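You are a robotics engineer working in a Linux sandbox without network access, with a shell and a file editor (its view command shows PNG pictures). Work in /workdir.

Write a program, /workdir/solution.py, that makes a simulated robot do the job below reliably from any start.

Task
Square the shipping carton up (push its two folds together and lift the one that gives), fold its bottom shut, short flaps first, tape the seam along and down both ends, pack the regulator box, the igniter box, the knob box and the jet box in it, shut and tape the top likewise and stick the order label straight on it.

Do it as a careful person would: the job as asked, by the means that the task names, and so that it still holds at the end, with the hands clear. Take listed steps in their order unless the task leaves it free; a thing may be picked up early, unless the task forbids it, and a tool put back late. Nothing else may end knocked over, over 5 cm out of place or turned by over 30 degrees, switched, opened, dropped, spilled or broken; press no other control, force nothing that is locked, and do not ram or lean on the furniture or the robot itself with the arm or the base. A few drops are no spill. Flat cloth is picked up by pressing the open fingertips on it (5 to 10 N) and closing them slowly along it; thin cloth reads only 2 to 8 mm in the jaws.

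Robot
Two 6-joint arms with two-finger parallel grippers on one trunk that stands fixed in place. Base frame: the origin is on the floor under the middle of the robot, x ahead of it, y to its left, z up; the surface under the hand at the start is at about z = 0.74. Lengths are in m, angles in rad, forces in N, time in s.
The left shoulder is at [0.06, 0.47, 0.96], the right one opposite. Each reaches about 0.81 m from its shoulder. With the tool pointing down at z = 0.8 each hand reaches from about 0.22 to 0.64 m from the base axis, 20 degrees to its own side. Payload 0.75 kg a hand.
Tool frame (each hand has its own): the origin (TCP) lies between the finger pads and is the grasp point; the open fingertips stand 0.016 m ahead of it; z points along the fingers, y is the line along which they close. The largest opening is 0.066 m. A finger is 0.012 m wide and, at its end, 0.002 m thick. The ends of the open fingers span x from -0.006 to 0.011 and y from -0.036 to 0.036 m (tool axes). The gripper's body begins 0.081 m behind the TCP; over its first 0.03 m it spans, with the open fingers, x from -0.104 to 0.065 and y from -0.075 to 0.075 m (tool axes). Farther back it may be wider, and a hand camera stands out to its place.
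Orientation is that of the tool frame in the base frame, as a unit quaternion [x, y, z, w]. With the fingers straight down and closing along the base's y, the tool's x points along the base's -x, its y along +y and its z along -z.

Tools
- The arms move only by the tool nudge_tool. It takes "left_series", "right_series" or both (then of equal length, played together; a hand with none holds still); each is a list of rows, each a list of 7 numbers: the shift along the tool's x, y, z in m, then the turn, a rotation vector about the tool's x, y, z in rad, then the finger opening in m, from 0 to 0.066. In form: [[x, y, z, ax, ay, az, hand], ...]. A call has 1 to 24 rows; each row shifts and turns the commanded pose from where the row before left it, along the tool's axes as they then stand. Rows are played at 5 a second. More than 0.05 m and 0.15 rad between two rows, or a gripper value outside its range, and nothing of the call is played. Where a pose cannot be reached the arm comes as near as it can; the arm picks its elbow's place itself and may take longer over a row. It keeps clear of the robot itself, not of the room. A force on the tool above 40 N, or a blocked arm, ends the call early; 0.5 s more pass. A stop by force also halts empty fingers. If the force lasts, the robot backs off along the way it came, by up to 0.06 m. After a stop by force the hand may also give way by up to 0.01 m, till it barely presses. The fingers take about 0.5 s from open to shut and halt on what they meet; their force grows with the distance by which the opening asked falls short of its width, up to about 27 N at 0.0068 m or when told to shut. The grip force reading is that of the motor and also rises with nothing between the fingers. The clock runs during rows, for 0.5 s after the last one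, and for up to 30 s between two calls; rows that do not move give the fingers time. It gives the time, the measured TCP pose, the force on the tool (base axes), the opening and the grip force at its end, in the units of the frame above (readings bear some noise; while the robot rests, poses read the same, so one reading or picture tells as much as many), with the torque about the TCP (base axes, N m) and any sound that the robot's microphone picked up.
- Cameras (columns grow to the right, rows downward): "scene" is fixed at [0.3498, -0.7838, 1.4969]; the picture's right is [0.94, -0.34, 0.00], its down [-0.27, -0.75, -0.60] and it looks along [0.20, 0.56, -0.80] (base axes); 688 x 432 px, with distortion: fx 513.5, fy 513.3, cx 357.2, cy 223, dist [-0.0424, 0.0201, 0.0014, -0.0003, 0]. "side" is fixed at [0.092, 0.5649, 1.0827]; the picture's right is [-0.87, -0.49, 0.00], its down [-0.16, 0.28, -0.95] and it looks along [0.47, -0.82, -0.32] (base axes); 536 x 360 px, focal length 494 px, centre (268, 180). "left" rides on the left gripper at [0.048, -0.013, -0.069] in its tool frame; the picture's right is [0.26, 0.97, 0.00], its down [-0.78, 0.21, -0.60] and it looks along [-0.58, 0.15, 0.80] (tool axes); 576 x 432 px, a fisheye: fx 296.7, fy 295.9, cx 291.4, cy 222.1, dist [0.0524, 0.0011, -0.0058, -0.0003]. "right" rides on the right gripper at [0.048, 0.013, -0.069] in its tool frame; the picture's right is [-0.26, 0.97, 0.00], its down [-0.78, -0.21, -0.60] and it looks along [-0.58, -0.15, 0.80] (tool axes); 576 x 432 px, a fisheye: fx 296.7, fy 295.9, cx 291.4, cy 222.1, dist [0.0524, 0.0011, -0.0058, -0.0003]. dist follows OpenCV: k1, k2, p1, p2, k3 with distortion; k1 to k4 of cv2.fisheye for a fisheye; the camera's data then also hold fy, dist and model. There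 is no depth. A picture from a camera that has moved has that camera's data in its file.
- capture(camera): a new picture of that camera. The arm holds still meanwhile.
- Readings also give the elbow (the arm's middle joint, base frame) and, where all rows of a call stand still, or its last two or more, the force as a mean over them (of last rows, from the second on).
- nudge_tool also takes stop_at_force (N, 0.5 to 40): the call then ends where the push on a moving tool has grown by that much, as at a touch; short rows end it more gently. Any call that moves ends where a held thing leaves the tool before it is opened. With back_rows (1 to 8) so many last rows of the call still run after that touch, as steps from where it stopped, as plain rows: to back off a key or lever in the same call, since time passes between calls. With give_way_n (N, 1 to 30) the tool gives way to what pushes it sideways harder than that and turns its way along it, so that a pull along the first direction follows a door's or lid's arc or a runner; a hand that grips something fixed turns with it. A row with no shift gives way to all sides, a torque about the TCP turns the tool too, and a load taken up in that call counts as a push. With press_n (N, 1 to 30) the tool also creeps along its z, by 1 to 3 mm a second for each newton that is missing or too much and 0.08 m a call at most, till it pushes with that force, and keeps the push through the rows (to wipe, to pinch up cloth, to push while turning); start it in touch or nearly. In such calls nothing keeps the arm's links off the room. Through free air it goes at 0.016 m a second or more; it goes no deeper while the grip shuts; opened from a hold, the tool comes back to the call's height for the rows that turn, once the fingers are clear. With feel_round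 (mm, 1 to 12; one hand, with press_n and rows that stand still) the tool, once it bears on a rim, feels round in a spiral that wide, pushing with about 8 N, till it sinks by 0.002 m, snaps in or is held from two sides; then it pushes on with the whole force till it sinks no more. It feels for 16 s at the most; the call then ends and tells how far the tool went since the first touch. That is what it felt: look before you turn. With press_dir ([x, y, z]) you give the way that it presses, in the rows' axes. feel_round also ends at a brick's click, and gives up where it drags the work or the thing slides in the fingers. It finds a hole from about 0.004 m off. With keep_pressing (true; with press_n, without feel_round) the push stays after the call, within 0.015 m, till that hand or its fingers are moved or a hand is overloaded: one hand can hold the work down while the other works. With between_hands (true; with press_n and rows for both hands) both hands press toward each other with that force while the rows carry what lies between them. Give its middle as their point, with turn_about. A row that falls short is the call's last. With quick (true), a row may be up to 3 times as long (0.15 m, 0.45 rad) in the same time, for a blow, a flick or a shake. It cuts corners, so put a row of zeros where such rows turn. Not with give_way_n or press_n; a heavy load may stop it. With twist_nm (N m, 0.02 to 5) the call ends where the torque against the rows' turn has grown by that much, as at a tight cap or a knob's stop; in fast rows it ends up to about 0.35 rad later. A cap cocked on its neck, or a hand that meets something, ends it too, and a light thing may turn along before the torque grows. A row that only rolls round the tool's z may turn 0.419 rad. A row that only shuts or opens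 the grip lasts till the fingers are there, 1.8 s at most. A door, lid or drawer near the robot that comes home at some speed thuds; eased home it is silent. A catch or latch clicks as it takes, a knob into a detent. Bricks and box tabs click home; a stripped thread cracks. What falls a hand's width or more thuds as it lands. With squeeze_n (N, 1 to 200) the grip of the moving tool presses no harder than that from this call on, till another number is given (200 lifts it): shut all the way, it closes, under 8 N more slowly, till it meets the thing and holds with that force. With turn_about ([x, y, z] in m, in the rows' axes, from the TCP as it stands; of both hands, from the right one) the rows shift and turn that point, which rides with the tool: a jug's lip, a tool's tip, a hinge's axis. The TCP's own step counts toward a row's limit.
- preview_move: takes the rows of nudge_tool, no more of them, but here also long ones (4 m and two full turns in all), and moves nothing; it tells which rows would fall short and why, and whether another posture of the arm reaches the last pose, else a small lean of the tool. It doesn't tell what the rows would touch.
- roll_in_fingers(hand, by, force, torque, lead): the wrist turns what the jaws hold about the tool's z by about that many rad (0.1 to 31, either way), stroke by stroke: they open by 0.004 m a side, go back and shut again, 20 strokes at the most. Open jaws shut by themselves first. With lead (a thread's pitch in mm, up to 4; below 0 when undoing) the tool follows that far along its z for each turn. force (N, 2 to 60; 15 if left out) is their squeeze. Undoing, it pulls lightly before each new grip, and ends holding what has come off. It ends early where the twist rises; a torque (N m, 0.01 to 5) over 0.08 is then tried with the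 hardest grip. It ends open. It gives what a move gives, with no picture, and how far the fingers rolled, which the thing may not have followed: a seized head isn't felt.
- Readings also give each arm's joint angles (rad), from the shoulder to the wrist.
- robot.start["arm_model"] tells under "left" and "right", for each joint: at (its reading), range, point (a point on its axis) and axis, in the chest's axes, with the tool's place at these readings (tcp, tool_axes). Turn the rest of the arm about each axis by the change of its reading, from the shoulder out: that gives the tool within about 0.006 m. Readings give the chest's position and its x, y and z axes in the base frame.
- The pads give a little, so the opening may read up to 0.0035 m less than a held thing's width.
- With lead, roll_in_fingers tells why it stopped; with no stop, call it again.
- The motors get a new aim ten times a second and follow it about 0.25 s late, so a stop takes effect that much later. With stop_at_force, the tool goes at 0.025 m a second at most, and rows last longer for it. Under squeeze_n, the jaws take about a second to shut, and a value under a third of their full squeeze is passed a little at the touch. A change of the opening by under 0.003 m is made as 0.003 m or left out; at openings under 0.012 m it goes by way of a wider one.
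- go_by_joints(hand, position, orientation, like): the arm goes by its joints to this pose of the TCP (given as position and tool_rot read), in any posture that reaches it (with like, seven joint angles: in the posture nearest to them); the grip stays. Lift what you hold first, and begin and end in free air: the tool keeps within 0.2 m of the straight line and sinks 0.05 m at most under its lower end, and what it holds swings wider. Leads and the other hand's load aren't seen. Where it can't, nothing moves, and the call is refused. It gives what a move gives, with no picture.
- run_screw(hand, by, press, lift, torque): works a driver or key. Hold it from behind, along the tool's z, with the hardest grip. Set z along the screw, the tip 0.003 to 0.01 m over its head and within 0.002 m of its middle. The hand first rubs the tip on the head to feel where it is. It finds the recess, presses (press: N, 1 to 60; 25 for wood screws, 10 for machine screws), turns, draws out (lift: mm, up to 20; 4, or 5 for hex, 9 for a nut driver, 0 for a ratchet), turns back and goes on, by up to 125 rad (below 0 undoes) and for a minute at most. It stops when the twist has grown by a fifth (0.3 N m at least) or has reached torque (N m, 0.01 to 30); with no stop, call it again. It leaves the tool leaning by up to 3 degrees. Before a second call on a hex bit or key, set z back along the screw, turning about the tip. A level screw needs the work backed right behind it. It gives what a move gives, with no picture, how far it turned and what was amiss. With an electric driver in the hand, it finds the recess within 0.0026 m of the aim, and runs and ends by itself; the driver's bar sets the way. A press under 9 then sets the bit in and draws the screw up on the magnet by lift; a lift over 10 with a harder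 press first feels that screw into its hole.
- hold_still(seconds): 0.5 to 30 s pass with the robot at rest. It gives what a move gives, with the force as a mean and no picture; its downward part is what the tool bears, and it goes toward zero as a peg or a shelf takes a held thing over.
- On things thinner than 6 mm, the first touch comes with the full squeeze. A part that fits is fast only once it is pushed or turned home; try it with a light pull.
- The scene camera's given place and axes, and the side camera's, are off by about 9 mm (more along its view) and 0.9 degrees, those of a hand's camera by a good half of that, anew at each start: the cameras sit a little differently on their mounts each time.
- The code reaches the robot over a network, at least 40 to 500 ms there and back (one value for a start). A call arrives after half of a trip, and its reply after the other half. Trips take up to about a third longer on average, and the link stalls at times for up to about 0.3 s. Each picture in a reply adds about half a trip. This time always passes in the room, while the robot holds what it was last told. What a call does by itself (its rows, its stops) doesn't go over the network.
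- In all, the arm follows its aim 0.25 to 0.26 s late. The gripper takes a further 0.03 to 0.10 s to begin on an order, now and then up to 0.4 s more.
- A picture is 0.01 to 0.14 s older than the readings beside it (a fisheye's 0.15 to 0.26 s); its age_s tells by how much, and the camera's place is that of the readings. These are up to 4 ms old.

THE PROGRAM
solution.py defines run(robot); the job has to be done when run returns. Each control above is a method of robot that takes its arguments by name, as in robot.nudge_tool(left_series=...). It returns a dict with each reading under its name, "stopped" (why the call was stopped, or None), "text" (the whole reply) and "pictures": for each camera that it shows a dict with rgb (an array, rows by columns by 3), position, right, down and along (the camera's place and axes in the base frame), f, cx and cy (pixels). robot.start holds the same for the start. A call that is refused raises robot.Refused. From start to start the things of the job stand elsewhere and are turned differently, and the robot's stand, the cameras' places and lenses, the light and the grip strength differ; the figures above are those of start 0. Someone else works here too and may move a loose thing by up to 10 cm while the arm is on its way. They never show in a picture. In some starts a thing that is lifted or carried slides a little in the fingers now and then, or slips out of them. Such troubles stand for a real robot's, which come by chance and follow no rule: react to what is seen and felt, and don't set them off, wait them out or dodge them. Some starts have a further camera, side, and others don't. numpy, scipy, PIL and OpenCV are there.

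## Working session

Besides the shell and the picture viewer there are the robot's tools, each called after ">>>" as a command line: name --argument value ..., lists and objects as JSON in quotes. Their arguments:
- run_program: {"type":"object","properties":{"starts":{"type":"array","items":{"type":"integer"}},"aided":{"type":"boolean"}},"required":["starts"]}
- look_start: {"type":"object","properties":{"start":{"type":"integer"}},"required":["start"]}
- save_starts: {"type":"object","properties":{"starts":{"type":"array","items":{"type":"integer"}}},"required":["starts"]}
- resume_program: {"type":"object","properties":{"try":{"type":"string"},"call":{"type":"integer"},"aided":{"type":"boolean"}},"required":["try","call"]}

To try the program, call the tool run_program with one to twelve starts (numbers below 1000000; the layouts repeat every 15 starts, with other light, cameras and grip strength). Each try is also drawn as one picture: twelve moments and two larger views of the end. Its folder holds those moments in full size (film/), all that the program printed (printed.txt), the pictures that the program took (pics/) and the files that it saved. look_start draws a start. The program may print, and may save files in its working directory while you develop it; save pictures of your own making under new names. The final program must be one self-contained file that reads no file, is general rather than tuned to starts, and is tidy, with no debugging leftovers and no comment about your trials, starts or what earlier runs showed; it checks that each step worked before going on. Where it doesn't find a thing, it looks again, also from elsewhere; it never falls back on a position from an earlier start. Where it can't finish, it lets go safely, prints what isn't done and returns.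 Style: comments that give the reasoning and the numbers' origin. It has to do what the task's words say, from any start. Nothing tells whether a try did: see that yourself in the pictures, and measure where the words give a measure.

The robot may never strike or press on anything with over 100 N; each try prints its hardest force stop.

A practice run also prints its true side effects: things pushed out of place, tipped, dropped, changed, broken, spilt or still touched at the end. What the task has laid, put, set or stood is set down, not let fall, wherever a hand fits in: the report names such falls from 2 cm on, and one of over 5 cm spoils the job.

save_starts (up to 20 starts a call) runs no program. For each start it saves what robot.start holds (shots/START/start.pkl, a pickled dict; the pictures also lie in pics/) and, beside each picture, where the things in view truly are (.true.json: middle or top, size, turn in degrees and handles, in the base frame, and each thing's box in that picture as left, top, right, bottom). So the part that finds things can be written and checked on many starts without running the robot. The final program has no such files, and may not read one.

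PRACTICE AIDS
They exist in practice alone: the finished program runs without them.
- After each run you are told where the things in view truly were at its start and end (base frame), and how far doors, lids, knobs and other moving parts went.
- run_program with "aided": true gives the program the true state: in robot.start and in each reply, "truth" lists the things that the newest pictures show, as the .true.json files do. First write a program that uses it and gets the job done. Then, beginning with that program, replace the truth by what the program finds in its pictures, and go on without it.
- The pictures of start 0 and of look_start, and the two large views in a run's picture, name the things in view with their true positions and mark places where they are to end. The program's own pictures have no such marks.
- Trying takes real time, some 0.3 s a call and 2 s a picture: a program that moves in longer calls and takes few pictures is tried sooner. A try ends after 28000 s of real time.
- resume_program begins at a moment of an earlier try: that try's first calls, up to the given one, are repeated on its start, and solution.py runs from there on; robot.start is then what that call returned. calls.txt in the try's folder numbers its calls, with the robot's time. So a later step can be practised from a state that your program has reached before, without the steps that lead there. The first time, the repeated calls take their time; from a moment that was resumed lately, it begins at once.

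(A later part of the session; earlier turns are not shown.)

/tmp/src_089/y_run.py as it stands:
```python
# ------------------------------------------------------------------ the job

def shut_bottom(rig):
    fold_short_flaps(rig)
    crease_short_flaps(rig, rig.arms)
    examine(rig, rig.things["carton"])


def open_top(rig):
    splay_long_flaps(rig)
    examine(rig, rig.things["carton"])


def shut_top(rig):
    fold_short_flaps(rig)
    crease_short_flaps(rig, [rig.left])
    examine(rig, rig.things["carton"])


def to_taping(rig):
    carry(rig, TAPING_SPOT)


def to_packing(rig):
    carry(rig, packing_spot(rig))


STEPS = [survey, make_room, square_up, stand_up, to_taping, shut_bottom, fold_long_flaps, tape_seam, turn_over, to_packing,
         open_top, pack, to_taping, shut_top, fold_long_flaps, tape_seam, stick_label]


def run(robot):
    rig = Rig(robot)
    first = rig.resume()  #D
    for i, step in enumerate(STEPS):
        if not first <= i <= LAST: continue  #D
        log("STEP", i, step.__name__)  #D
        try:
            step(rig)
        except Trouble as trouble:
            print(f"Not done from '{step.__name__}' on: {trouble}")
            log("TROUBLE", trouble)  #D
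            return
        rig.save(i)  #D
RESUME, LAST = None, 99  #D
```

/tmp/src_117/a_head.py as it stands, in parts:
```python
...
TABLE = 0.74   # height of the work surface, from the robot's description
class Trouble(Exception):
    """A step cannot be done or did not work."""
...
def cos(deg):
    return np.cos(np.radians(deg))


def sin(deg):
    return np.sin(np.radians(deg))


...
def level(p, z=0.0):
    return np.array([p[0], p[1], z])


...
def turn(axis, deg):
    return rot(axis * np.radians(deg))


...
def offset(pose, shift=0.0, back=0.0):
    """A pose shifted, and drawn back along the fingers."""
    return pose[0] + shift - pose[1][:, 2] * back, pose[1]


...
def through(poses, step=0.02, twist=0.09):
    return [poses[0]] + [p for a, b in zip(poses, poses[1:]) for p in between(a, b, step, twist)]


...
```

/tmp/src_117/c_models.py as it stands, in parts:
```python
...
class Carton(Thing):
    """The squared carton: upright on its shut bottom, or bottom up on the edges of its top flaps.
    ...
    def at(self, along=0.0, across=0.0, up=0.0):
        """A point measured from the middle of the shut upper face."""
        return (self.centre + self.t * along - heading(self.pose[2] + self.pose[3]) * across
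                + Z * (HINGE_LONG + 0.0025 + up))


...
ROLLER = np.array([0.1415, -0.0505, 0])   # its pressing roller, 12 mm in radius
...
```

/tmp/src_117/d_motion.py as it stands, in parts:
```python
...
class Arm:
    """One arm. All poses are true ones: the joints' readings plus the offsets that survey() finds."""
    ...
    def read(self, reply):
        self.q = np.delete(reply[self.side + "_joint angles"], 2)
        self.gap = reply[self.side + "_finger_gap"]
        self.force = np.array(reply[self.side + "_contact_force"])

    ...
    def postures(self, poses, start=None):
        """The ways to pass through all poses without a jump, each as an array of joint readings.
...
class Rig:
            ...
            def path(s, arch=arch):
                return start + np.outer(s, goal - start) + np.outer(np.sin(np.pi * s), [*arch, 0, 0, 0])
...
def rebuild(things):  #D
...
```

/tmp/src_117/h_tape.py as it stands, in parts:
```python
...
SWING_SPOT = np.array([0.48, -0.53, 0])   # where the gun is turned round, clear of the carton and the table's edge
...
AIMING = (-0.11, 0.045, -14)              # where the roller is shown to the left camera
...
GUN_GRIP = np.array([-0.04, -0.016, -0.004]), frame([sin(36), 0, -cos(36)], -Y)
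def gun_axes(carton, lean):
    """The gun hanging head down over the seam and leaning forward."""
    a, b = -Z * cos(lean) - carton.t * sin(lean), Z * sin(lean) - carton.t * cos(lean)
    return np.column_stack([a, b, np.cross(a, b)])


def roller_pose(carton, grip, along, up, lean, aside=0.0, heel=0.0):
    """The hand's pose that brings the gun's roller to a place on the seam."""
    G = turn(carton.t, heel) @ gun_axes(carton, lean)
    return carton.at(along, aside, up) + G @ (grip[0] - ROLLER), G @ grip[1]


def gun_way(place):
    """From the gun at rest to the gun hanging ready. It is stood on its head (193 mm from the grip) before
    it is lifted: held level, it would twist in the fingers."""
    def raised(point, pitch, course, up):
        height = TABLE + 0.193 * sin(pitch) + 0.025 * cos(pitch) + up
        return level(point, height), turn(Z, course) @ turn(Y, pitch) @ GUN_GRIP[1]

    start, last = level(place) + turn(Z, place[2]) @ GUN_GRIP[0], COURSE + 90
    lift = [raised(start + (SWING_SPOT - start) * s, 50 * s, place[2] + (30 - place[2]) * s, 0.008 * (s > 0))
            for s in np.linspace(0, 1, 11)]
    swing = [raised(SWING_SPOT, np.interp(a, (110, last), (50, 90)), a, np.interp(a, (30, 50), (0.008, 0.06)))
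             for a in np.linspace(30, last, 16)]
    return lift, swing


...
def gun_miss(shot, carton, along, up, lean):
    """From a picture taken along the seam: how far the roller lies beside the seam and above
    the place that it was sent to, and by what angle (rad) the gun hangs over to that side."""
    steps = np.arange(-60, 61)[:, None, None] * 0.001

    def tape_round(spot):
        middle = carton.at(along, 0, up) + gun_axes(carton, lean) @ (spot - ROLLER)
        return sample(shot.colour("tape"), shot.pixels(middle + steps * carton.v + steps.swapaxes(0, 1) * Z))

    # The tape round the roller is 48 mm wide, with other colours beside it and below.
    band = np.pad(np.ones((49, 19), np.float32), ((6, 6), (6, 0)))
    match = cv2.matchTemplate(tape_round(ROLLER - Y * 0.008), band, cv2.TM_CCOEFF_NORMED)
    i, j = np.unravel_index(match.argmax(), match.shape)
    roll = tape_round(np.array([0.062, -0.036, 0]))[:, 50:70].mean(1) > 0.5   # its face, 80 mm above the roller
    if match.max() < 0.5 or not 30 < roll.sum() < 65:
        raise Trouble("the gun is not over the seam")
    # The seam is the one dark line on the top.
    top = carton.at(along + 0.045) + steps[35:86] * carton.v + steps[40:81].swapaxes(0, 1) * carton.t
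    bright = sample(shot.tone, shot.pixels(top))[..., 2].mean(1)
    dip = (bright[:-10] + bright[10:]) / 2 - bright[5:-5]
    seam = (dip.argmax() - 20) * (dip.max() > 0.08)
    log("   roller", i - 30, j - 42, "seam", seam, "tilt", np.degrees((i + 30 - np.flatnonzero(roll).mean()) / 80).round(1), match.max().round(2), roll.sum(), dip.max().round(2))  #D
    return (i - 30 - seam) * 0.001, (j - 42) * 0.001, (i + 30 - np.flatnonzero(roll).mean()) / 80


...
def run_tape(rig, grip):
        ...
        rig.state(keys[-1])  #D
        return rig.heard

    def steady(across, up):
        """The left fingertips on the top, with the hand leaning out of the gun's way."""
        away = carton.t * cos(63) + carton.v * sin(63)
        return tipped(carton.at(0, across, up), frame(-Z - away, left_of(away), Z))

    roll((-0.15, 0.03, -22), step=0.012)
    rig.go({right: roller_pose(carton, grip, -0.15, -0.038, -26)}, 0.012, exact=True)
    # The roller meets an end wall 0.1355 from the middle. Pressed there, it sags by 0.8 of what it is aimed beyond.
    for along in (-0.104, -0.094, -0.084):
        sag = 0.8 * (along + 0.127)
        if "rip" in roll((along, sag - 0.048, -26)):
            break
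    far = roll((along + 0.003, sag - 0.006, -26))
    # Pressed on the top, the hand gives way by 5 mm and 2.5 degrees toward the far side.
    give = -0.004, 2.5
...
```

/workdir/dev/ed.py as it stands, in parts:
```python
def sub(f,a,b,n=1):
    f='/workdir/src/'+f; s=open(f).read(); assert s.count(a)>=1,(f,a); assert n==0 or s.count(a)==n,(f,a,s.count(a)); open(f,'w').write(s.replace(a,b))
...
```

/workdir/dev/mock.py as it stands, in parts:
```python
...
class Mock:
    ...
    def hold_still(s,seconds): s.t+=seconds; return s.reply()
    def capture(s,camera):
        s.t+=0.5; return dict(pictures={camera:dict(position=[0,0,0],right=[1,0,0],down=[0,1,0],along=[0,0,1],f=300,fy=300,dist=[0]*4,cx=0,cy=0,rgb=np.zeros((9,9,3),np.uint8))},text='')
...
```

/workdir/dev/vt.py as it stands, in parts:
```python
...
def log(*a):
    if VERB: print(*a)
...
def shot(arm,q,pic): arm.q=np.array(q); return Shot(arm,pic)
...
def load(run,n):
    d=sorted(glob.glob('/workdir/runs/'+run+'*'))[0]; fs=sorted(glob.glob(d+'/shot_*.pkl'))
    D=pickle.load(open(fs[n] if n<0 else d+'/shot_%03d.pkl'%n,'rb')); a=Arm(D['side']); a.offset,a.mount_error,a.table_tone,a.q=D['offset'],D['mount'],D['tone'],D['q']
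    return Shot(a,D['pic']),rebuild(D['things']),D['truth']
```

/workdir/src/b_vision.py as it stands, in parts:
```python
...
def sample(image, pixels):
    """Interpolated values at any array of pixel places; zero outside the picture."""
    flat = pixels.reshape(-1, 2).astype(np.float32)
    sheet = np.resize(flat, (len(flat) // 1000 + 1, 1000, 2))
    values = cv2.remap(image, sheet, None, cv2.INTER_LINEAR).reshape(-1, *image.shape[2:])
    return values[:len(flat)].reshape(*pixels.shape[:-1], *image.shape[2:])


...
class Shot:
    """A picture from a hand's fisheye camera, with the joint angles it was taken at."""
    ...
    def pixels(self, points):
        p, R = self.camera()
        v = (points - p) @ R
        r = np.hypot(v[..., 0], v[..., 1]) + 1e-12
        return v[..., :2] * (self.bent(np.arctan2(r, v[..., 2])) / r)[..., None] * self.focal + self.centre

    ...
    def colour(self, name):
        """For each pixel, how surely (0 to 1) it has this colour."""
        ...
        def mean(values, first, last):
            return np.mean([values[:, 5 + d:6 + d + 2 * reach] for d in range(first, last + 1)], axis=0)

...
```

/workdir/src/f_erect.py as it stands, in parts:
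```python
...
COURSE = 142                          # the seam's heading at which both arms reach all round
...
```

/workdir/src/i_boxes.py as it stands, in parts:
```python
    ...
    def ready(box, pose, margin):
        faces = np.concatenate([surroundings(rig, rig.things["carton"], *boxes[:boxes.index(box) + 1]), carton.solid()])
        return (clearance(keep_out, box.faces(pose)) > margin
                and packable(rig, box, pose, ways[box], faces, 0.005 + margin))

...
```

```bash
cd /workdir && cat > solution.py <<'E'
def run(robot):
    r = robot.hold_still(seconds=0.5)
    print(r["right_joint angles"], r["right_position"], r["right_tool_rot"])
    r = robot.capture(camera="scene")
    for t in r.get("truth", []):
        if t["name"] in ("shipping carton", "red tape gun"):
            print(t)
E
```

```text
(no output)
```

>>> resume_program --try "128_start1058" --call 392 --aided true

```text
start 1058: the program ran to its end; ended at 872 s after 2 calls; force stops 0; side effects: spares back bottom is still touched; sp gun is still touched; picture: runs/130_start1058/film.png
truly, at the start (base frame, m): shipping carton middle [0.439, -0.166, 0.742], turned -84.0 degrees; regulator box middle [0.401, 0.112, 0.759], turned -75.0 degrees; shipping carton inside top [0.395, -0.171, 0.828], turned -84.0 degrees; igniter box middle [0.501, 0.209, 0.755], turned 177.0 degrees; knob box middle [0.501, 0.091, 0.759], turned -97.0 degrees; jet box middle [0.434, 0.291, 0.753], turned -87.0 degrees; order label middle [0.668, 0.168, 0.815], turned -108.0 degrees; shipping carton left bottom flap middle [0.346, -0.14, 0.749], turned to 0.0 degrees (shut 90.0, open 0.0); shipping carton front bottom flap middle [0.346, -0.176, 0.742], turned to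 0.0 degrees (shut 90.0, open 0.0); shipping carton left wall middle [0.436, -0.132, 0.749], turned to 2.0 degrees (shut 90.0, open 0.0); shipping carton left top flap middle [0.525, -0.123, 0.749], turned to 0.0 degrees (shut 90.0, open 0.0); shipping carton back bottom flap middle [0.363, -0.345, 0.752], turned to 0.0 degrees (shut 90.0, open 0.0); shipping carton front top flap middle [0.532, -0.157, 0.742], turned to 0.0 degrees (shut 90.0, open 0.0); shipping carton back wall middle [0.456, -0.336, 0.752], turned to 178.0 degrees (shut 90.0, open 0.0); shipping carton right bottom flap middle [0.37, -0.379, 0.745], turned to -0.0 degrees (shut 90.0, open 0.0); shipping carton right wall middle [0.459, -0.371, 0.745], turned to 2.0 degrees (shut 90.0, open 0.0)
truly, at the end (base frame, m): shipping carton middle [0.342, -0.122, 0.876], turned -42.0 degrees; regulator box middle [0.405, 0.166, 0.759], turned -90.0 degrees; shipping carton inside top [0.4, -0.057, 0.921], turned -42.0 degrees; igniter box middle [0.501, 0.209, 0.755], turned 177.0 degrees; knob box middle [0.525, 0.121, 0.759], turned -60.0 degrees; jet box middle [0.434, 0.291, 0.753], turned -87.0 degrees; order label middle [0.668, 0.168, 0.815], turned -108.0 degrees; shipping carton back bottom flap middle [0.434, -0.029, 0.927], turned to 90.3 degrees (shut 90.0, open 0.0); red tape gun middle [0.327, 0.013, 1.091], turned -43.0 degrees; shipping carton back wall middle [0.462, 0.003, 0.876], turned to 92.3 degrees (shut 90.0, open 0.0); shipping carton right bottom flap middle [0.462, -0.111, 0.923], turned to 90.0 degrees (shut 90.0, open 0.0); shipping carton left bottom flap middle [0.342, -0.008, 0.923], turned to 90.1 degrees (shut 90.0, open 0.0); shipping carton front bottom flap middle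 [0.371, -0.09, 0.927], turned to 90.2 degrees (shut 90.0, open 0.0); shipping carton right wall middle [0.493, -0.141, 0.876], turned to 87.7 degrees (shut 90.0, open 0.0); shipping carton left wall middle [0.311, 0.022, 0.876], turned to 87.7 degrees (shut 90.0, open 0.0); shipping carton back top flap middle [0.462, 0.002, 0.783], turned to 1.4 degrees (shut 90.0, open 0.0)
truly, parts that move: shipping carton left bottom flap turns from 90 (shut) to 0 (open) degrees: 0 at the start, 0 to 157.6 on the way, 90.1 at the end; shipping carton front bottom flap turns from 90 (shut) to 0 (open) degrees: 0 at the start, -2.6 to 90.4 on the way, 90.2 at the end; shipping carton left wall turns from 90 (shut) to 0 (open) degrees: 2 at the start, 2 to 135 on the way, 87.7 at the end; shipping carton left top flap turns from 90 (shut) to 0 (open) degrees: 0 at the start, 0 to 0 on the way, -0 at the end; shipping carton back bottom flap turns from 90 (shut) to 0 (open) degrees: 0 at the start, -1.9 to 90.4 on the way, 90.3 at the end; shipping carton front top flap turns from 90 (shut) to 0 (open) degrees: 0 at the start, -1.5 to 1.3 on the way, -0 at the end; shipping carton back wall turns from 90 (shut) to 0 (open) degrees: 178 at the start, 45 to 178 on the way, 92.3 at the end; shipping carton right bottom flap turns from 90 (shut) to 0 (open) degrees: -0 at the start, -0 to 155.6 on the way, 90 at the end
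[1.286, 0.396, 0.0, 1.011, -0.562, 1.23, 0.351] [0.3132, 0.0379, 1.1169] [-0.44, 0.82, -0.013, 0.366]
{'name': 'shipping carton', 'centre': [0.342, -0.122, 0.876], 'size': [0.24, 0.101, 0.004], 'yaw': -42.0, 'tilt': 90, 'foot_top_z': [0.826, 0.927]}
{'name': 'red tape gun', 'centre': [0.327, 0.013, 1.091], 'size': [0.307, 0.125, 0.058], 'yaw': -43.0, 'tilt': 90, 'foot_top_z': [0.925, 1.256], 'handles': [[0.294, 0.044, 1.174]]}
```

```bash
cd /workdir && grep -n "def realign" -A32 src/*.py | cut -d- -f3- ; cat > /tmp/t3.py <<'E'
exec(open('/workdir/dev/vt.py').read())
np.set_printoptions(precision=2,suppress=True,linewidth=200)
def way(place,P,spot,h0=30,h1=110):
    def raised(point, pitch, course, up):
        height = TABLE + 0.193 * sin(pitch) + 0.025 * cos(pitch) + up
        return level(point, height), turn(Z, course) @ turn(Y, pitch) @ GUN_GRIP[1]
    start, last = level(place) + turn(Z, place[2]) @ GUN_GRIP[0], COURSE + 90
    lift = [raised(start + (spot - start) * s, P * s, place[2] + (h0 - place[2]) * s, 0.008 * (s > 0)) for s in np.linspace(0, 1, 11)]
    swing = [raised(spot, np.interp(a, (h1, last), (P, 90)), a, np.interp(a, (h0, h0+20), (0.008, 0.06))) for a in np.linspace(h0, last, 16)]
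    return lift, swing
a=Arm('right'); c=Carton(False,(0.39,-0.085),COURSE)
for spot in (SWING_SPOT,np.array([0.45,-0.53,0]),np.array([0.5,-0.53,0])):
  for P in (50,55,58,62,66):
    place=np.array([0.6,-0.58,15])
    l,s=way(place,P,spot)
    poses=[offset(l[0],Z*0.12)]+l+s+[roller_pose(c,GUN_GRIP,*AIMING)]
    ch=a.postures(through(poses,0.03,0.15))
    print(spot,P,[(k.min(0),k.max(0)) for k in ch])
E
python3 /tmp/t3.py; grep -h "gun search" runs/127_*/log.txt runs/121_*/log.txt | awk '{print $(NF-3),$(NF-2),$(NF-1)}' | sort | uniq | head -70 | tr '\n' ' '
```

```text
src/f_erect.py:250:def realign(rig):
    """Where a mishap has shoved the carton off the taping spot, bring it back: by its near flap if that is open,
    else slid between the fingertips of both hands, set on its end walls. Returns the carton."""
    carton = rig.things["carton"]
    miss = np.append((taping_spot(rig) - carton.centre)[:2], wrap(COURSE - carton.pose[2]))

    def moved(share):
        return carton.altered(slice(3), carton.pose[:3] + miss * share)

    def pose(arm, key):
        """Keys: the share of the way, how far the fingertips stand off the wall, and their height over the top."""
        now = moved(key[0])
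        out = now.t * arm.sign
        point = now.at((HALF_LONG + CARD + key[1]) * arm.sign, 0, key[2])
        return arm.eased(tipped(point, frame(-out * sin(12) - Z * cos(12), now.v, -out)))

    # The fingers are 12 mm wide, so they press with about 10 N.
    keys = (0, 0.02, -0.025), (0, -0.004, -0.025), (1, -0.004, -0.025), (1, 0.02, -0.025), (1, 0.02, 0.05)
    if np.linalg.norm(miss[:2]) < 0.03 and abs(miss[2]) < 10:
        return carton
    log("REALIGN", miss)  #D
    if carton.pose[6] < 20:
        carry(rig, taping_spot)
        return examine(rig, carton)[0]
    if not all(arm.postures(through([pose(arm, key) for key in keys], 0.03, 0.15)) for arm in rig.arms):
        return carton
    hover(rig, rig.arms, pose, keys, OPEN)
    for key in keys[1:]:
        rig.go({arm: pose(arm, key) for arm in rig.arms}, 0.005, rig.arms)
    return examine(rig, moved(1))[0]


def turn_over(rig):
[ 0.48 -0.53  0.  ] 50 [(array([-0.53, -0.11,  1.3 , -0.32,  0.41, -1.9 ]), array([0.31, 0.67, 2.08, 1.15, 1.48, 2.57]))]
[ 0.48 -0.53  0.  ] 55 [(array([-0.53, -0.12,  1.3 , -0.39,  0.41, -1.9 ]), array([0.31, 0.67, 2.1 , 1.15, 1.58, 2.59]))]
[ 0.48 -0.53  0.  ] 58 [(array([-0.53, -0.12,  1.3 , -0.44,  0.41, -1.9 ]), array([0.31, 0.67, 2.11, 1.15, 1.64, 2.6 ]))]
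[ 0.48 -0.53  0.  ] 62 [(array([-0.53, -0.13,  1.29, -0.52,  0.41, -1.9 ]), array([0.31, 0.67, 2.13, 1.15, 1.72, 2.6 ]))]
[ 0.48 -0.53  0.  ] 66 [(array([-0.53, -0.14,  1.22, -0.6 ,  0.4 , -1.9 ]), array([0.31, 0.67, 2.15, 1.15, 1.79, 2.6 ]))]
[ 0.45 -0.53  0.  ] 50 [(array([-0.57, -0.2 ,  1.3 , -0.32,  0.41, -1.94]), array([0.31, 0.67, 2.18, 1.15, 1.43, 2.58]))]
[ 0.45 -0.53  0.  ] 55 [(array([-0.57, -0.21,  1.3 , -0.4 ,  0.41, -1.94]), array([0.31, 0.67, 2.2 , 1.15, 1.53, 2.6 ]))]
[ 0.45 -0.53  0.  ] 58 [(array([-0.57, -0.22,  1.3 , -0.45,  0.41, -1.94]), array([0.31, 0.67, 2.21, 1.15, 1.59, 2.61]))]
[ 0.45 -0.53  0.  ] 62 [(array([-0.57, -0.23,  1.3 , -0.53,  0.41, -1.94]), array([0.31, 0.67, 2.23, 1.15, 1.66, 2.61]))]
[ 0.45 -0.53  0.  ] 66 [(array([-0.57, -0.24,  1.3 , -0.6 ,  0.41, -1.94]), array([0.31, 0.67, 2.25, 1.15, 1.73, 2.62]))]
[ 0.5  -0.53  0.  ] 50 [(array([-0.5 , -0.04,  1.3 , -0.32,  0.41, -1.87]), array([0.31, 0.67, 2.01, 1.15, 1.52, 2.57]))]
[ 0.5  -0.53  0.  ] 55 [(array([-0.5 , -0.06,  1.27, -0.39,  0.41, -1.87]), array([0.31, 0.67, 2.03, 1.15, 1.63, 2.58]))]
[ 0.5  -0.53  0.  ] 58 [(array([-0.5 , -0.06,  1.22, -0.44,  0.41, -1.87]), array([0.31, 0.67, 2.04, 1.15, 1.69, 2.59]))]
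[ 0.5  -0.53  0.  ] 62 [(array([-0.5 , -0.07,  1.16, -0.51,  0.41, -1.87]), array([0.31, 0.67, 2.06, 1.15, 1.76, 2.59]))]
[ 0.5  -0.53  0.  ] 66 [(array([-0.5 , -0.08,  1.09, -0.59,  0.4 , -1.87]), array([0.31, 0.67, 2.08, 1.15, 1.84, 2.59]))]
-0.592 18.66 ] -0.595 17.81 ] -0.609 -10.67 ] -0.653 10.25 ] 0.46 -0.613 9.547] 0.46 -0.614 9.336] 0.465 -0.608 9.978] 0.466 -0.512 -0.328] 0.466 -0.605 9.662] 0.466 -0.608 10.231] 0.466 -0.609 9.497] 0.467 -0.605 9.591] 0.467 -0.606 10.164] 0.467 -0.612 9.608] 0.468 -0.511 -0.211] 0.468 -0.563 9.371] 0.469 -0.555 10.021] 0.469 -0.562 9.385] 0.47 -0.511 -0.052] 0.47 -0.511 -0.411] 0.47 -0.511 -0.481] 0.47 -0.555 10.118] 0.47 -0.557 9.763] 0.47 -0.557 9.844] 0.47 -0.559 9.914] 0.471 -0.556 9.512] 0.471 -0.606 9.267] 0.471 -0.606 9.312] 0.471 -0.606 9.773] 0.472 -0.571 -8.455] 0.473 -0.505 10.016] 0.473 -0.565 -7.999] 0.474 -0.559 9.322] 0.474 -0.559 9.381] 0.474 -0.66 9.733] 0.476 -0.499 9.749] 0.476 -0.503 10.308] 0.476 -0.558 10.726] 0.476 -0.558 10.782] 0.476 -0.571 -7.894] 0.476 -0.658 10.097] 0.477 -0.502 11.366] 0.477 -0.503 10.053] 0.477 -0.503 10.149] 0.477 -0.565 -7.528] 0.477 -0.565 -7.621] 0.477 -0.615 -10.874] 0.48 -0.502 10.069] 0.48 -0.502 10.076] 0.48 -0.566 -7.121] 0.48 -0.652 10.597] 0.48 -0.652 10.639] 0.48 -0.656 9.879] 0.481 -0.508 0.191] 0.481 -0.508 0.256] 0.481 -0.557 10.051] 0.481 -0.566 -7.294] 0.481 -0.566 -7.431] 0.481 -0.654 9.948] 0.482 -0.557 10.013] 0.482 -0.653 10.315] 0.483 -0.554 9.608] 0.483 -0.609 -10.321] 0.483 -0.609 -10.516] 0.485 -0.55 10.672] 0.487 -0.506 18.048] 0.492 -0.507 18.061] 0.5 -0.561 10.271] 0.528 -0.558 9.841] 0.53 -0.417 19.726] 
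```

```bash
cd /workdir && cat > /tmp/t4.py <<'E'
exec(open('/workdir/dev/vt.py').read())
np.set_printoptions(precision=2,suppress=True,linewidth=200)
def test(shot,carton,W=90):
    along,up,lean=AIMING
    sv=np.arange(-W,W+1)[:,None,None]*0.001; sz=np.arange(-60,61)[None,:,None]*0.001
    def tape_round(spot):
        middle = carton.at(along, 0, up) + gun_axes(carton, lean) @ (spot - ROLLER)
        return sample(shot.colour("tape"), shot.pixels(middle + sv * carton.v + sz * Z))
    band = np.pad(np.ones((49, 19), np.float32), ((6, 6), (6, 0)))
    im=tape_round(ROLLER - Y * 0.008)
    match = cv2.matchTemplate(im, band, cv2.TM_CCOEFF_NORMED)
    i, j = np.unravel_index(match.argmax(), match.shape)
    m2=match.copy(); m2[:,max(j-14,0):j+15]=0; i2,j2=np.unravel_index(m2.argmax(), match.shape)
    im2=tape_round(np.array([0.062, -0.036, 0]))
    roll = im2[:, 50:70].mean(1) > 0.5
    print('roller',i-W+30,j-42,match.max().round(2),'second',i2-W+30,j2-42,m2.max().round(2),'roll',roll.sum(),np.degrees((i+30-np.flatnonzero(roll).mean())/80).round(1))
    return np.vstack([im2.T[::-1],im.T[::-1]])
d='/workdir/runs/129_start1058/shot_038.pkl'
D=pickle.load(open(d,'rb')); ims=[]
for n in ['1058/pics/255_left','1058/pics/258_left','1058/pics/348_left','1058/pics/420_left','1058/pics/602_left','1058/pics/677_left','1058/pics/741_left','1058/pics/806_left']:
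    D['pic']['rgb']=cv2.imread('/workdir/runs/128_start'+n+'.png')[...,::-1].copy()
    a=Arm(D['side']); a.offset,a.mount_error,a.table_tone,a.q=D['offset'],D['mount'],D['tone'],D['q']
    s=Shot(a,D['pic']); c=rebuild(D['things'])['carton']
    ims.append(test(s,c))
cv2.imwrite('/tmp/m.png',(np.hstack(ims)*255).astype(np.uint8))
E
python3 /tmp/t4.py
```

```text
roller 44 3 0.73 second 24 38 0.63 roll 51 14.3
roller 59 18 0.68 second 17 -36 0.65 roll 17 51.7
roller 49 1 0.7 second 28 38 0.67 roll 53 15.0
roller 35 3 0.75 second 18 38 0.62 roll 51 13.6
roller 34 -3 0.75 second 18 33 0.62 roll 49 14.3
roller 34 3 0.73 second 17 38 0.62 roll 51 13.6
roller 33 -6 0.73 second 15 32 0.62 roll 48 16.1
roller 31 -6 0.74 second 14 31 0.64 roll 48 16.1
```

View /tmp/m.png

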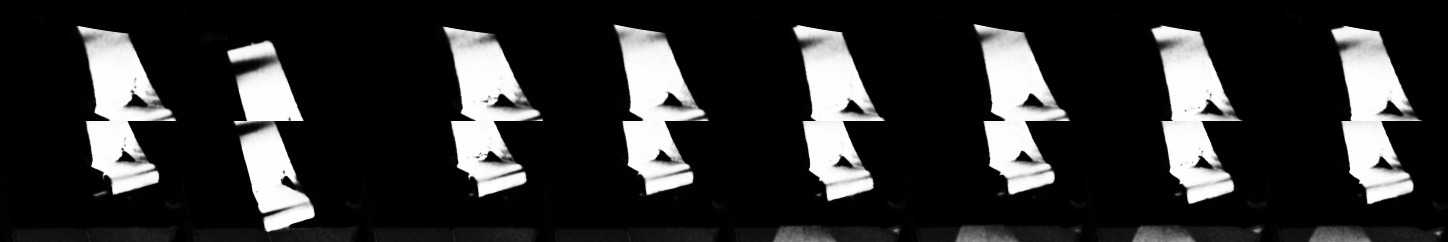

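```bash
cd /workdir && cat > /tmp/t5.py <<'E'
exec(open('/workdir/dev/vt.py').read())
np.set_printoptions(precision=2,suppress=True,linewidth=200)
def test(shot,carton,W=90,B=16,H=13):
    along,up,lean=AIMING
    sv=np.arange(-W,W+1)[:,None,None]*0.001; sz=np.arange(-60,61)[None,:,None]*0.001
    def tape_round(spot):
        middle = carton.at(along, 0, up) + gun_axes(carton, lean) @ (spot - ROLLER)
        return sample(shot.colour("tape"), shot.pixels(middle + sv * carton.v + sz * Z))
    band = np.pad(np.ones((49, H), np.float32), ((6, 6), (B, 0)))
    im=tape_round(ROLLER - Y * 0.008)
    match = cv2.matchTemplate(im, band, cv2.TM_CCOEFF_NORMED)
    i, j = np.unravel_index(match.argmax(), match.shape)
    m2=match.copy(); m2[:,max(j-14,0):j+15]=0; i2,j2=np.unravel_index(m2.argmax(), match.shape)
    return f'{i-W+30:4d}{j-48+B:4d} {match.max():.2f} /{m2.max():.2f}'
def both(s,c): return ' | '.join(test(s,c,90,B,H) for B,H in ((6,19),(12,19),(16,19),(16,15)))
d='/workdir/runs/129_start1058/shot_038.pkl'
D=pickle.load(open(d,'rb')); ims=[]
for n in ['1058/pics/255_left','1058/pics/258_left','1058/pics/348_left','1058/pics/420_left','1058/pics/602_left','1058/pics/677_left','1058/pics/741_left','1058/pics/806_left']:
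    D['pic']['rgb']=cv2.imread('/workdir/runs/128_start'+n+'.png')[...,::-1].copy()
    a=Arm(D['side']); a.offset,a.mount_error,a.table_tone,a.q=D['offset'],D['mount'],D['tone'],D['q']
    s=Shot(a,D['pic']); c=rebuild(D['things'])['carton']
    print(n,both(s,c))
for d in sorted(glob.glob('/workdir/runs/12[17]_*')):
    L=open(d+'/log.txt').read().split('\n')
    for a,b in zip(L,L[1:]):
        if b.strip().startswith('roller') and a.startswith('shot'):
            s,th,_=load(os.path.basename(d),int(a.split()[1])); print(os.path.basename(d),a.split()[1],both(s,th['carton']))
E
python3 /tmp/t5.py
```

```text
1058/pics/255_left   44   3 0.73 /0.63 |   44   3 0.78 /0.55 |   44   3 0.80 /0.48 |   44   4 0.81 /0.46
1058/pics/258_left   59  18 0.68 /0.65 |   17 -36 0.70 /0.59 |   17 -32 0.71 /0.46 |   17 -32 0.70 /0.45
1058/pics/348_left   49   1 0.70 /0.67 |   49   1 0.76 /0.60 |   49   1 0.78 /0.53 |   49   3 0.79 /0.51
1058/pics/420_left   35   3 0.75 /0.62 |   35   3 0.80 /0.54 |   35   3 0.82 /0.47 |   35   4 0.83 /0.46
1058/pics/602_left   34  -3 0.75 /0.62 |   34  -3 0.80 /0.52 |   34  -3 0.82 /0.46 |   35  -2 0.82 /0.44
1058/pics/677_left   34   3 0.73 /0.62 |   34   4 0.79 /0.53 |   34   4 0.81 /0.47 |   35   4 0.81 /0.45
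1058/pics/741_left   33  -6 0.73 /0.62 |   32  -5 0.79 /0.53 |   32  -5 0.81 /0.47 |   33  -4 0.81 /0.45
1058/pics/806_left   31  -6 0.74 /0.64 |   31  -5 0.80 /0.54 |   31  -5 0.82 /0.48 |   31  -5 0.81 /0.46
121_start1023 48   -5  -3 0.93 /0.78 |   -5  -3 0.95 /0.82 |   -5  -3 0.95 /0.79 |   -5  -3 0.97 /0.81
121_start1023 92   -2   3 0.91 /0.77 |   -2   3 0.93 /0.80 |   -2   3 0.94 /0.79 |   -2   3 0.97 /0.79
121_start1025 50   -1  -2 0.94 /0.72 |   -1  -2 0.95 /0.76 |   -1  -2 0.96 /0.76 |   -1  -2 0.97 /0.77
121_start1025 94    0  -3 0.94 /0.71 |    0  -3 0.95 /0.78 |    0  -3 0.96 /0.74 |    0  -3 0.97 /0.74
121_start1026 39   -2  -1 0.91 /0.72 |   -2  -1 0.93 /0.76 |   -2  -1 0.94 /0.67 |   -2  -1 0.97 /0.68
121_start1026 83    5  -1 0.91 /0.71 |    5  -1 0.93 /0.75 |    5  -1 0.93 /0.71 |    5  -1 0.95 /0.71
121_start1026 84   -3   0 0.92 /0.72 |   -3   0 0.94 /0.78 |   -3   0 0.95 /0.71 |   -3   0 0.97 /0.71
121_start1027 46   -7   1 0.91 /0.77 |   -7   1 0.93 /0.79 |   -7   1 0.94 /0.72 |   -7   1 0.96 /0.73
121_start1027 47    1  -1 0.93 /0.76 |    1  -1 0.94 /0.77 |    1  -1 0.95 /0.71 |    1  -1 0.97 /0.72
121_start1027 91   -6  -1 0.92 /0.74 |   -6  -1 0.94 /0.79 |   -6  -1 0.94 /0.71 |   -6  -1 0.97 /0.71
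121_start1028 40   13   7 0.92 /0.54 |   13   7 0.94 /0.47 |   13   7 0.94 /0.42 |   13   7 0.94 /0.39
121_start1028 41    2   2 0.94 /0.70 |    2   2 0.96 /0.74 |    2   2 0.96 /0.76 |    2   2 0.97 /0.77
121_start1028 85    5  -1 0.93 /0.72 |    5  -1 0.95 /0.77 |    5  -1 0.95 /0.73 |    5  -1 0.96 /0.76
121_start1028 86   -2   4 0.94 /0.75 |   -2   4 0.96 /0.80 |   -2   4 0.96 /0.71 |   -2   4 0.98 /0.76
121_start1028 94   12   1 0.91 /0.72 |   12   1 0.93 /0.75 |   12   1 0.94 /0.72 |   12   1 0.94 /0.76
121_start1028 95   -1  -1 0.94 /0.76 |   -1  -1 0.95 /0.81 |   -1  -1 0.96 /0.39 |   -1  -1 0.98 /0.75
121_start1028 103   15   6 0.91 /0.56 |   15   6 0.93 /0.48 |   15   6 0.93 /0.44 |   15   6 0.94 /0.41
121_start1028 104   -2  -1 0.96 /0.76 |   -2  -1 0.97 /0.81 |   -2  -1 0.97 /0.40 |   -2  -1 0.98 /0.77
121_start1029 50   24  -8 0.87 /0.57 |   24  -8 0.90 /0.50 |   24  -8 0.91 /0.45 |   24  -8 0.91 /0.42
121_start1029 51   -2  -1 0.93 /0.76 |   -2  -1 0.95 /0.78 |   -2  -1 0.95 /0.78 |   -2  -1 0.98 /0.79
121_start1029 95   -2   0 0.91 /0.72 |   -2   0 0.93 /0.77 |   -2   0 0.94 /0.72 |   -2   0 0.97 /0.71
121_start1030 49   -2   1 0.95 /0.74 |   -2   1 0.96 /0.76 |   -2   1 0.97 /0.79 |   -2   1 0.98 /0.80
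121_start1030 95   -2  -3 0.96 /0.73 |   -2  -3 0.97 /0.79 |   -2  -3 0.97 /0.50 |   -2  -3 0.98 /0.78
121_start1030 96    0   3 0.95 /0.71 |    0   3 0.96 /0.75 |    0   3 0.97 /0.51 |    0   3 0.97 /0.77
121_start1031 50    4   3 0.91 /0.48 |    4   3 0.93 /0.42 |    4   3 0.94 /0.38 |    4   3 0.95 /0.35
121_start1031 51   -3  -3 0.91 /0.74 |   -3  -3 0.93 /0.75 |   -3  -3 0.94 /0.66 |   -3  -4 0.96 /0.67
121_start1031 95   12   0 0.93 /0.66 |   12   0 0.95 /0.65 |   12   0 0.95 /0.46 |   12   0 0.96 /0.50
121_start1031 96   -3   2 0.92 /0.73 |   -3   2 0.94 /0.77 |   -3   2 0.95 /0.70 |   -3   2 0.97 /0.69
121_start1032 44   17  -3 0.90 /0.52 |   17  -3 0.92 /0.48 |   17  -3 0.93 /0.40 |   17  -3 0.93 /0.39
121_start1032 45   -2   1 0.93 /0.72 |   -2   1 0.94 /0.74 |   -2   1 0.95 /0.76 |   -2   1 0.95 /0.77
121_start1032 97   11  -3 0.91 /0.68 |   11  -3 0.93 /0.70 |   11  -3 0.94 /0.54 |   11  -3 0.93 /0.71
121_start1032 98    1   3 0.92 /0.75 |    1   3 0.94 /0.77 |    1   3 0.95 /0.60 |    1   3 0.95 /0.75
121_start1033 40    6   2 0.94 /0.56 |    6   2 0.95 /0.48 |    6   2 0.95 /0.44 |    6   2 0.96 /0.41
121_start1033 41    0   0 0.96 /0.70 |    0   0 0.97 /0.75 |    0   0 0.97 /0.75 |    1   0 0.98 /0.77
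121_start1033 85    5  -1 0.93 /0.64 |    5  -1 0.95 /0.70 |    5  -1 0.95 /0.66 |    5  -1 0.96 /0.66
121_start1033 86    0   2 0.95 /0.64 |    0   2 0.96 /0.70 |    0   2 0.97 /0.66 |    0   1 0.97 /0.66
121_start1034 43   13   3 0.92 /0.52 |   13   3 0.94 /0.47 |   13   3 0.95 /0.43 |   13   3 0.95 /0.40
121_start1034 44   -2  -5 0.91 /0.79 |   -2  -5 0.93 /0.81 |   -2  -5 0.94 /0.80 |   -2  -6 0.96 /0.80
121_start1035 57    4  -1 0.91 /0.69 |    4  -1 0.93 /0.76 |    4  -1 0.94 /0.73 |    4  -1 0.94 /0.74
121_start1035 58   -6   0 0.93 /0.72 |   -6   0 0.95 /0.77 |   -6   0 0.95 /0.73 |   -6   0 0.96 /0.74
121_start1035 102    0   2 0.96 /0.73 |    0   2 0.97 /0.76 |    0   2 0.97 /0.67 |    0   2 0.98 /0.67
127_start1036 44   -4   1 0.85 /0.75 |   -4   1 0.88 /0.79 |   -4   1 0.89 /0.78 |   -4   1 0.93 /0.80
127_start1036 88   -2   0 0.92 /0.72 |   -2   0 0.94 /0.75 |   -2   0 0.94 /0.71 |   -2   0 0.96 /0.71
127_start1037 43   -4  -2 0.92 /0.77 |   -4  -2 0.93 /0.78 |   -4  -2 0.94 /0.78 |   -4  -2 0.97 /0.79
127_start1037 87   -4   0 0.93 /0.73 |   -4   0 0.95 /0.78 |   -4   0 0.95 /0.74 |   -4   0 0.98 /0.75
127_start1038 51   15 -10 0.90 /0.58 |   15 -10 0.93 /0.51 |   15 -10 0.93 /0.46 |   16 -10 0.93 /0.44
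127_start1038 52   -3   1 0.94 /0.70 |   -3   1 0.96 /0.78 |   -3   1 0.96 /0.77 |   -3   1 0.97 /0.78
127_start1038 96   -1   2 0.96 /0.67 |   -1   2 0.97 /0.73 |   -1   2 0.97 /0.66 |   -1   2 0.98 /0.67
127_start1039 38   -4   1 0.92 /0.70 |   -4   1 0.94 /0.77 |   -4   1 0.95 /0.74 |   -4   1 0.97 /0.76
127_start1039 89   -3  -4 0.93 /0.75 |   -3  -4 0.95 /0.81 |   -3  -4 0.95 /0.75 |   -3  -4 0.96 /0.75
127_start1040 55   -2  -2 0.96 /0.71 |   -2  -2 0.97 /0.77 |   -2  -2 0.97 /0.74 |   -2  -2 0.97 /0.75
127_start1040 99   -1  -1 0.95 /0.72 |   -1  -1 0.96 /0.75 |   -1  -1 0.96 /0.70 |   -1  -1 0.97 /0.69
127_start1041 39    1  -2 0.93 /0.70 |    1  -2 0.94 /0.76 |    1  -2 0.95 /0.77 |    1  -2 0.96 /0.78
127_start1041 83   15   1 0.92 /0.57 |   15   1 0.94 /0.49 |   15   1 0.95 /0.44 |   15   1 0.94 /0.42
127_start1041 84   -3  -3 0.93 /0.72 |   -3  -3 0.94 /0.76 |   -3  -3 0.95 /0.70 |   -3  -3 0.97 /0.69
127_start1042 43    9   0 0.90 /0.53 |    9   0 0.93 /0.47 |    9   0 0.93 /0.42 |   10   0 0.93 /0.39
127_start1042 44   -1   0 0.91 /0.77 |   -1   0 0.93 /0.81 |   -1   0 0.94 /0.75 |   -1  -1 0.95 /0.76
127_start1042 97    6   0 0.88 /0.73 |    6   0 0.91 /0.77 |    6   0 0.92 /0.69 |    6   0 0.91 /0.70
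127_start1042 98   -2   1 0.91 /0.74 |   -2   1 0.93 /0.78 |   -2   1 0.94 /0.70 |   -2   1 0.94 /0.70
127_start1043 38   -3  -2 0.95 /0.75 |   -3  -2 0.96 /0.78 |   -3  -2 0.96 /0.79 |   -3  -2 0.97 /0.80
127_start1043 82   -6   1 0.91 /0.76 |   -6   1 0.93 /0.82 |   -6   1 0.94 /0.75 |   -6   1 0.97 /0.75
127_start1044 43    2  -1 0.93 /0.71 |    2  -1 0.94 /0.76 |    2  -1 0.95 /0.73 |    2  -1 0.95 /0.74
127_start1044 87    4  -2 0.91 /0.72 |    4  -2 0.93 /0.75 |    4  -2 0.94 /0.64 |    4  -2 0.96 /0.63
127_start1044 88    0   1 0.89 /0.72 |    0   1 0.92 /0.75 |    0   1 0.92 /0.64 |    0   1 0.95 /0.63
127_start1045 47   11  -1 0.94 /0.54 |   11  -1 0.95 /0.47 |   11  -1 0.96 /0.43 |   11  -1 0.96 /0.40
127_start1045 48   -1   3 0.94 /0.70 |   -1   3 0.95 /0.78 |   -1   3 0.96 /0.80 |   -1   3 0.97 /0.82
127_start1045 92    7   0 0.92 /0.71 |    7   0 0.94 /0.76 |    7   0 0.95 /0.76 |    7   0 0.96 /0.77
127_start1045 93    0   1 0.92 /0.73 |    0   1 0.94 /0.78 |    0   1 0.95 /0.76 |    0   0 0.96 /0.77
127_start1046 48    1  -4 0.96 /0.72 |    1  -4 0.97 /0.76 |    1  -4 0.97 /0.74 |    1  -4 0.97 /0.75
127_start1046 49   -4   2 0.95 /0.70 |   -4   2 0.96 /0.75 |   -4   2 0.97 /0.74 |   -4   2 0.97 /0.75
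127_start1046 101    1  -1 0.95 /0.61 |    1  -1 0.96 /0.65 |    1  -1 0.96 /0.62 |    1  -1 0.97 /0.63
127_start1047 43   32   0 0.81 /0.60 |   32   0 0.85 /0.54 |   32   0 0.86 /0.49 |   33   0 0.86 /0.46
127_start1047 44    1   1 0.94 /0.70 |    1   1 0.96 /0.76 |    1   1 0.96 /0.77 |    1   1 0.96 /0.79
127_start1047 88   17  -4 0.89 /0.69 |   17  -4 0.91 /0.45 |   17  -3 0.92 /0.41 |   17  -3 0.92 /0.39
127_start1047 89    1   4 0.93 /0.74 |    1   4 0.95 /0.78 |    1   4 0.95 /0.74 |    1   4 0.97 /0.78
```

```bash
cd /workdir && cat > /tmp/t6.py <<'E'
import pickle,glob,numpy as np
for k in (5,15):
    out=[]
    for f in sorted(glob.glob(f'/workdir/runs/1[12]*/state_{k}.pkl')):
        th=pickle.load(open(f,'rb'))[0]; p=th['carton'][0]
        out.append(((p[0]-0.39)*1000,(p[1]+0.085)*1000,p[2]-142))
    out=np.array(out); print(k,len(out),out.mean(0).round(1),out.std(0).round(1),np.sort(np.hypot(out[:,0],out[:,1])).round()[::-1][:15],np.sort(np.abs(out[:,2])).round()[::-1][:8])
out=[]
for f in sorted(glob.glob(f'/workdir/runs/1[12]*/state_gun.pkl')):
    th=pickle.load(open(f,'rb'))[0]; p=th['carton'][0]
    out.append(((p[0]-0.39)*1000,(p[1]+0.085)*1000,p[2]-142))
out=np.array(out); print(len(out),out.mean(0).round(1),out.std(0).round(1),np.sort(np.hypot(out[:,0],out[:,1])).round()[::-1][:15])
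E
python3 /tmp/t6.py; cat src/y_run.py
```

```text
5 52 [ 4.5 -1.5 -1.2] [4.9 4.3 1. ] [22. 21. 14. 13. 11. 11. 11. 11. 11. 11. 10. 10. 10.  9.  9.] [4. 3. 3. 3. 2. 2. 2. 2.]
15 48 [-7.5  3.7 -1.1] [2.5 2.  0.6] [13. 13. 12. 12. 12. 12. 12. 12. 11. 11. 10. 10. 10. 10. 10.] [3. 2. 2. 2. 2. 2. 2. 2.]
52 [-2.8 -0.4 -0.2] [10.2  4.1  2.6] [67. 21. 21. 15. 13.  9.  9.  8.  8.  7.  7.  7.  7.  6.  6.]
# ------------------------------------------------------------------ the job

def given(*functions, **arguments):
    """A step and its check, with the same arguments filled in."""
    return [partial(function, **arguments) for function in functions]


# Each step with the check that looks whether it has worked. A check also brings the things' poses up to date.
JOB = [("find the things", survey, lambda rig: rig.edge is not None),
       ("make room", make_room, has_room),
       ("square the carton", square_up, squared),
       ("stand it bottom up", stand_up, stands),
       ("place it for taping", *given(carry, stands_at, spot=taping_spot)),
       ("fold the short bottom flaps", shut_short_flaps, short_flaps_in),
       ("shut and tape the bottom", seal, sealed),
       ("turn the carton over", turn_over, is_upright),
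       ("place it for packing", *given(carry, stands_at, spot=packing_spot)),
       ("open its top wide", splay_long_flaps, long_flaps_out),
       *[(f"pack the {name}", *given(pack, packed, name=name)) for name in PACKING],
       ("place it for taping again", *given(carry, stands_at, spot=taping_spot)),
       ("fold the short top flaps", shut_short_flaps, short_flaps_in),
       ("shut and tape the top", seal, sealed),
       ("stick the label on", stick_label, labelled),
       ("put the tape gun back", return_gun, gun_at_home)]
ATTEMPTS = 8   # One thing may well slip or be moved several times over.


def attempt(rig, name, action):
    """What an action returns, or None after a mishap, from which the hands draw back."""
    try:
        return action(rig)
    except Trouble as trouble:
        print(f"Mishap in '{name}': {trouble}")
        log("MISHAP", trouble)  #D
        rig.back_off(*rig.arms)
        return None


def accomplish(rig, name, step, check):
    """Do a step until its check holds. Things may be moved or slip meanwhile, so a mishap only leads to a new look."""
    done = False
    for _ in range(ATTEMPTS):
        if done is not None:   # If the look itself went wrong, only that is repeated.
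            attempt(rig, name, step)
        done = attempt(rig, name, check)
        if done:
            return
        log("AGAIN", name); print("again:", name)  #D
    raise Trouble(f"it did not work in {ATTEMPTS} attempts")


def run(robot):
    """Do the job. Where a step cannot be done: say what is left, set down what is held and draw back."""
    rig = Rig(robot)
    first = rig.resume()  #D
    for i, entry in enumerate(JOB):
        if not first <= i <= LAST: continue  #D
        log("STEP", i, entry[0])  #D
        try:
            accomplish(rig, *entry)
        except (Trouble, robot.Refused) as trouble:
            print(f"Gave up: {trouble}. Not done:", "; ".join(name for name, _, _ in JOB[i:]))
            log("TROUBLE", trouble)  #D
            with suppress(Trouble, robot.Refused):
                rig.back_off(*rig.arms)
            return
        rig.save(i)  #D
    rig.rest(*rig.arms)
RESUME, LAST = None, 99  #D
```

```bash
cd /workdir && python3 - <<'E'
exec(open('/workdir/dev/ed.py').read())
sub('h_tape.py','''    steps = np.arange(-60, 61)[:, None, None] * 0.001
''','''    steps = np.arange(-90, 91)[:, None, None] * 0.001
''')
sub('h_tape.py','''shot.pixels(middle + steps * carton.v + steps.swapaxes(0, 1) * Z))''','''shot.pixels(middle + steps * carton.v + steps[30:-30].swapaxes(0, 1) * Z))''')
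sub('h_tape.py','''np.pad(np.ones((49, 19), np.float32), ((6, 6), (6, 0)))''','''np.pad(np.ones((49, 15), np.float32), ((6, 6), (16, 0)))''')
sub('h_tape.py','''steps[35:86] * carton.v + steps[40:81].swapaxes(0, 1) * carton.t''','''steps[65:116] * carton.v + steps[70:111].swapaxes(0, 1) * carton.t''')
sub('h_tape.py','''log("   roller", i - 30, j - 42,''','''log("   roller", i - 60, j - 32,''')
sub('h_tape.py','''return (i - 30 - seam) * 0.001, (j - 42) * 0.001,''','''return (i - 60 - seam) * 0.001, (j - 32) * 0.001,''')
sub('h_tape.py','''    """From the gun at rest to the gun hanging ready. It is stood on its head (193 mm from the grip) before
    it is lifted: held level, it would twist in the fingers."""''','''    """From the gun at rest to the gun hanging ready. It is stood on its head (193 mm from the grip) before
    it is lifted: its weight twists it in the fingers until it hangs at 50 to 65 degrees, by their strength."""''')
sub('h_tape.py','''* s, 50 * s, place[2]''','''* s, 58 * s, place[2]''')
sub('h_tape.py','''np.interp(a, (110, last), (50, 90))''','''np.interp(a, (110, last), (58, 90))''')
sub('h_tape.py','''    roll((-0.15, 0.03, -22), step=0.012)
''','''    # Broken off at the near corner, the stroke would leave the gun tied to the carton.
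    if not right.postures([roller_pose(carton, grip, 0.15, -0.008, 58)]):
        raise Trouble("the seam's end is out of reach")
    roll((-0.15, 0.03, -22), step=0.012)
''')
sub('f_erect.py','''    if np.linalg.norm(miss[:2]) < 0.03 and abs(miss[2]) < 10:
        return carton''','''    if np.linalg.norm(miss[:2]) < 0.02 and abs(miss[2]) < 10:
        return carton''')
E
cat > /tmp/t7.py <<'E'
exec(open('/workdir/dev/vt.py').read())
VERB=True
for d in sorted(glob.glob('/workdir/runs/12[179]_*')):
    L=open(d+'/log.txt').read().split('\n')
    for a,b in zip(L,L[1:]):
        if b.strip().startswith('roller') and a.startswith('shot'):
            s,th,_=load(os.path.basename(d),int(a.split()[1])); print(b.ljust(55),end='')
            gun_miss(s,th['carton'],*AIMING)
E
python3 /tmp/t7.py | awk '{d1=$2-$12; d2=$3-$13; d3=$5-$15; d4=$7-$17; if (d1*d1>1||d2*d2>1||d3!=0||d4*d4>1.3||($9-$19)^2>1) print}'; python3 /tmp/t7.py | wc -l; grep -n "def stands_at" -A8 src/f_erect.py
```

```text
   roller 30 0 seam 0 tilt 8.2 0.77 48 0.41               roller 33 0 seam 0 tilt 10.4 0.86 48 0.41
   roller 30 0 seam -3 tilt 8.6 0.65 49 0.28              roller 35 1 seam -3 tilt 12.2 0.84 49 0.28
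78
243:def stands_at(rig, spot):
244-    """Whether the carton stands at a spot, to within what the arms' reach has to spare."""
245-    carton = rig.things["carton"]
246-    carton, _ = examine(rig, carton, carton.altered(3, carton.pose[3] - 10))
247-    return np.linalg.norm(level(carton.pose) - spot(rig)) < 0.018 and abs(wrap(carton.pose[2] - COURSE)) < 6
248-
249-
250-def realign(rig):
251-    """Where a mishap has shoved the carton off the taping spot, bring it back: by its near flap if that is open,
```

```bash
cd /workdir && cat > /tmp/hook.py <<'E'
_aim = aim_gun
FAILED = set()
def aim_gun(rig):
    grip = _aim(rig)
    if rig.things["carton"].upright not in FAILED:
        FAILED.add(rig.things["carton"].upright)
        raise Trouble("TEST")
    return grip
E
dev/cfg None 99 /tmp/hook.py && sed -i 's/if np.linalg.norm(miss\[:2\]) < 0.02 and abs(miss\[2\]) < 10:/if False:/' solution.py && grep -c "if False" solution.py
```

```text
1
```

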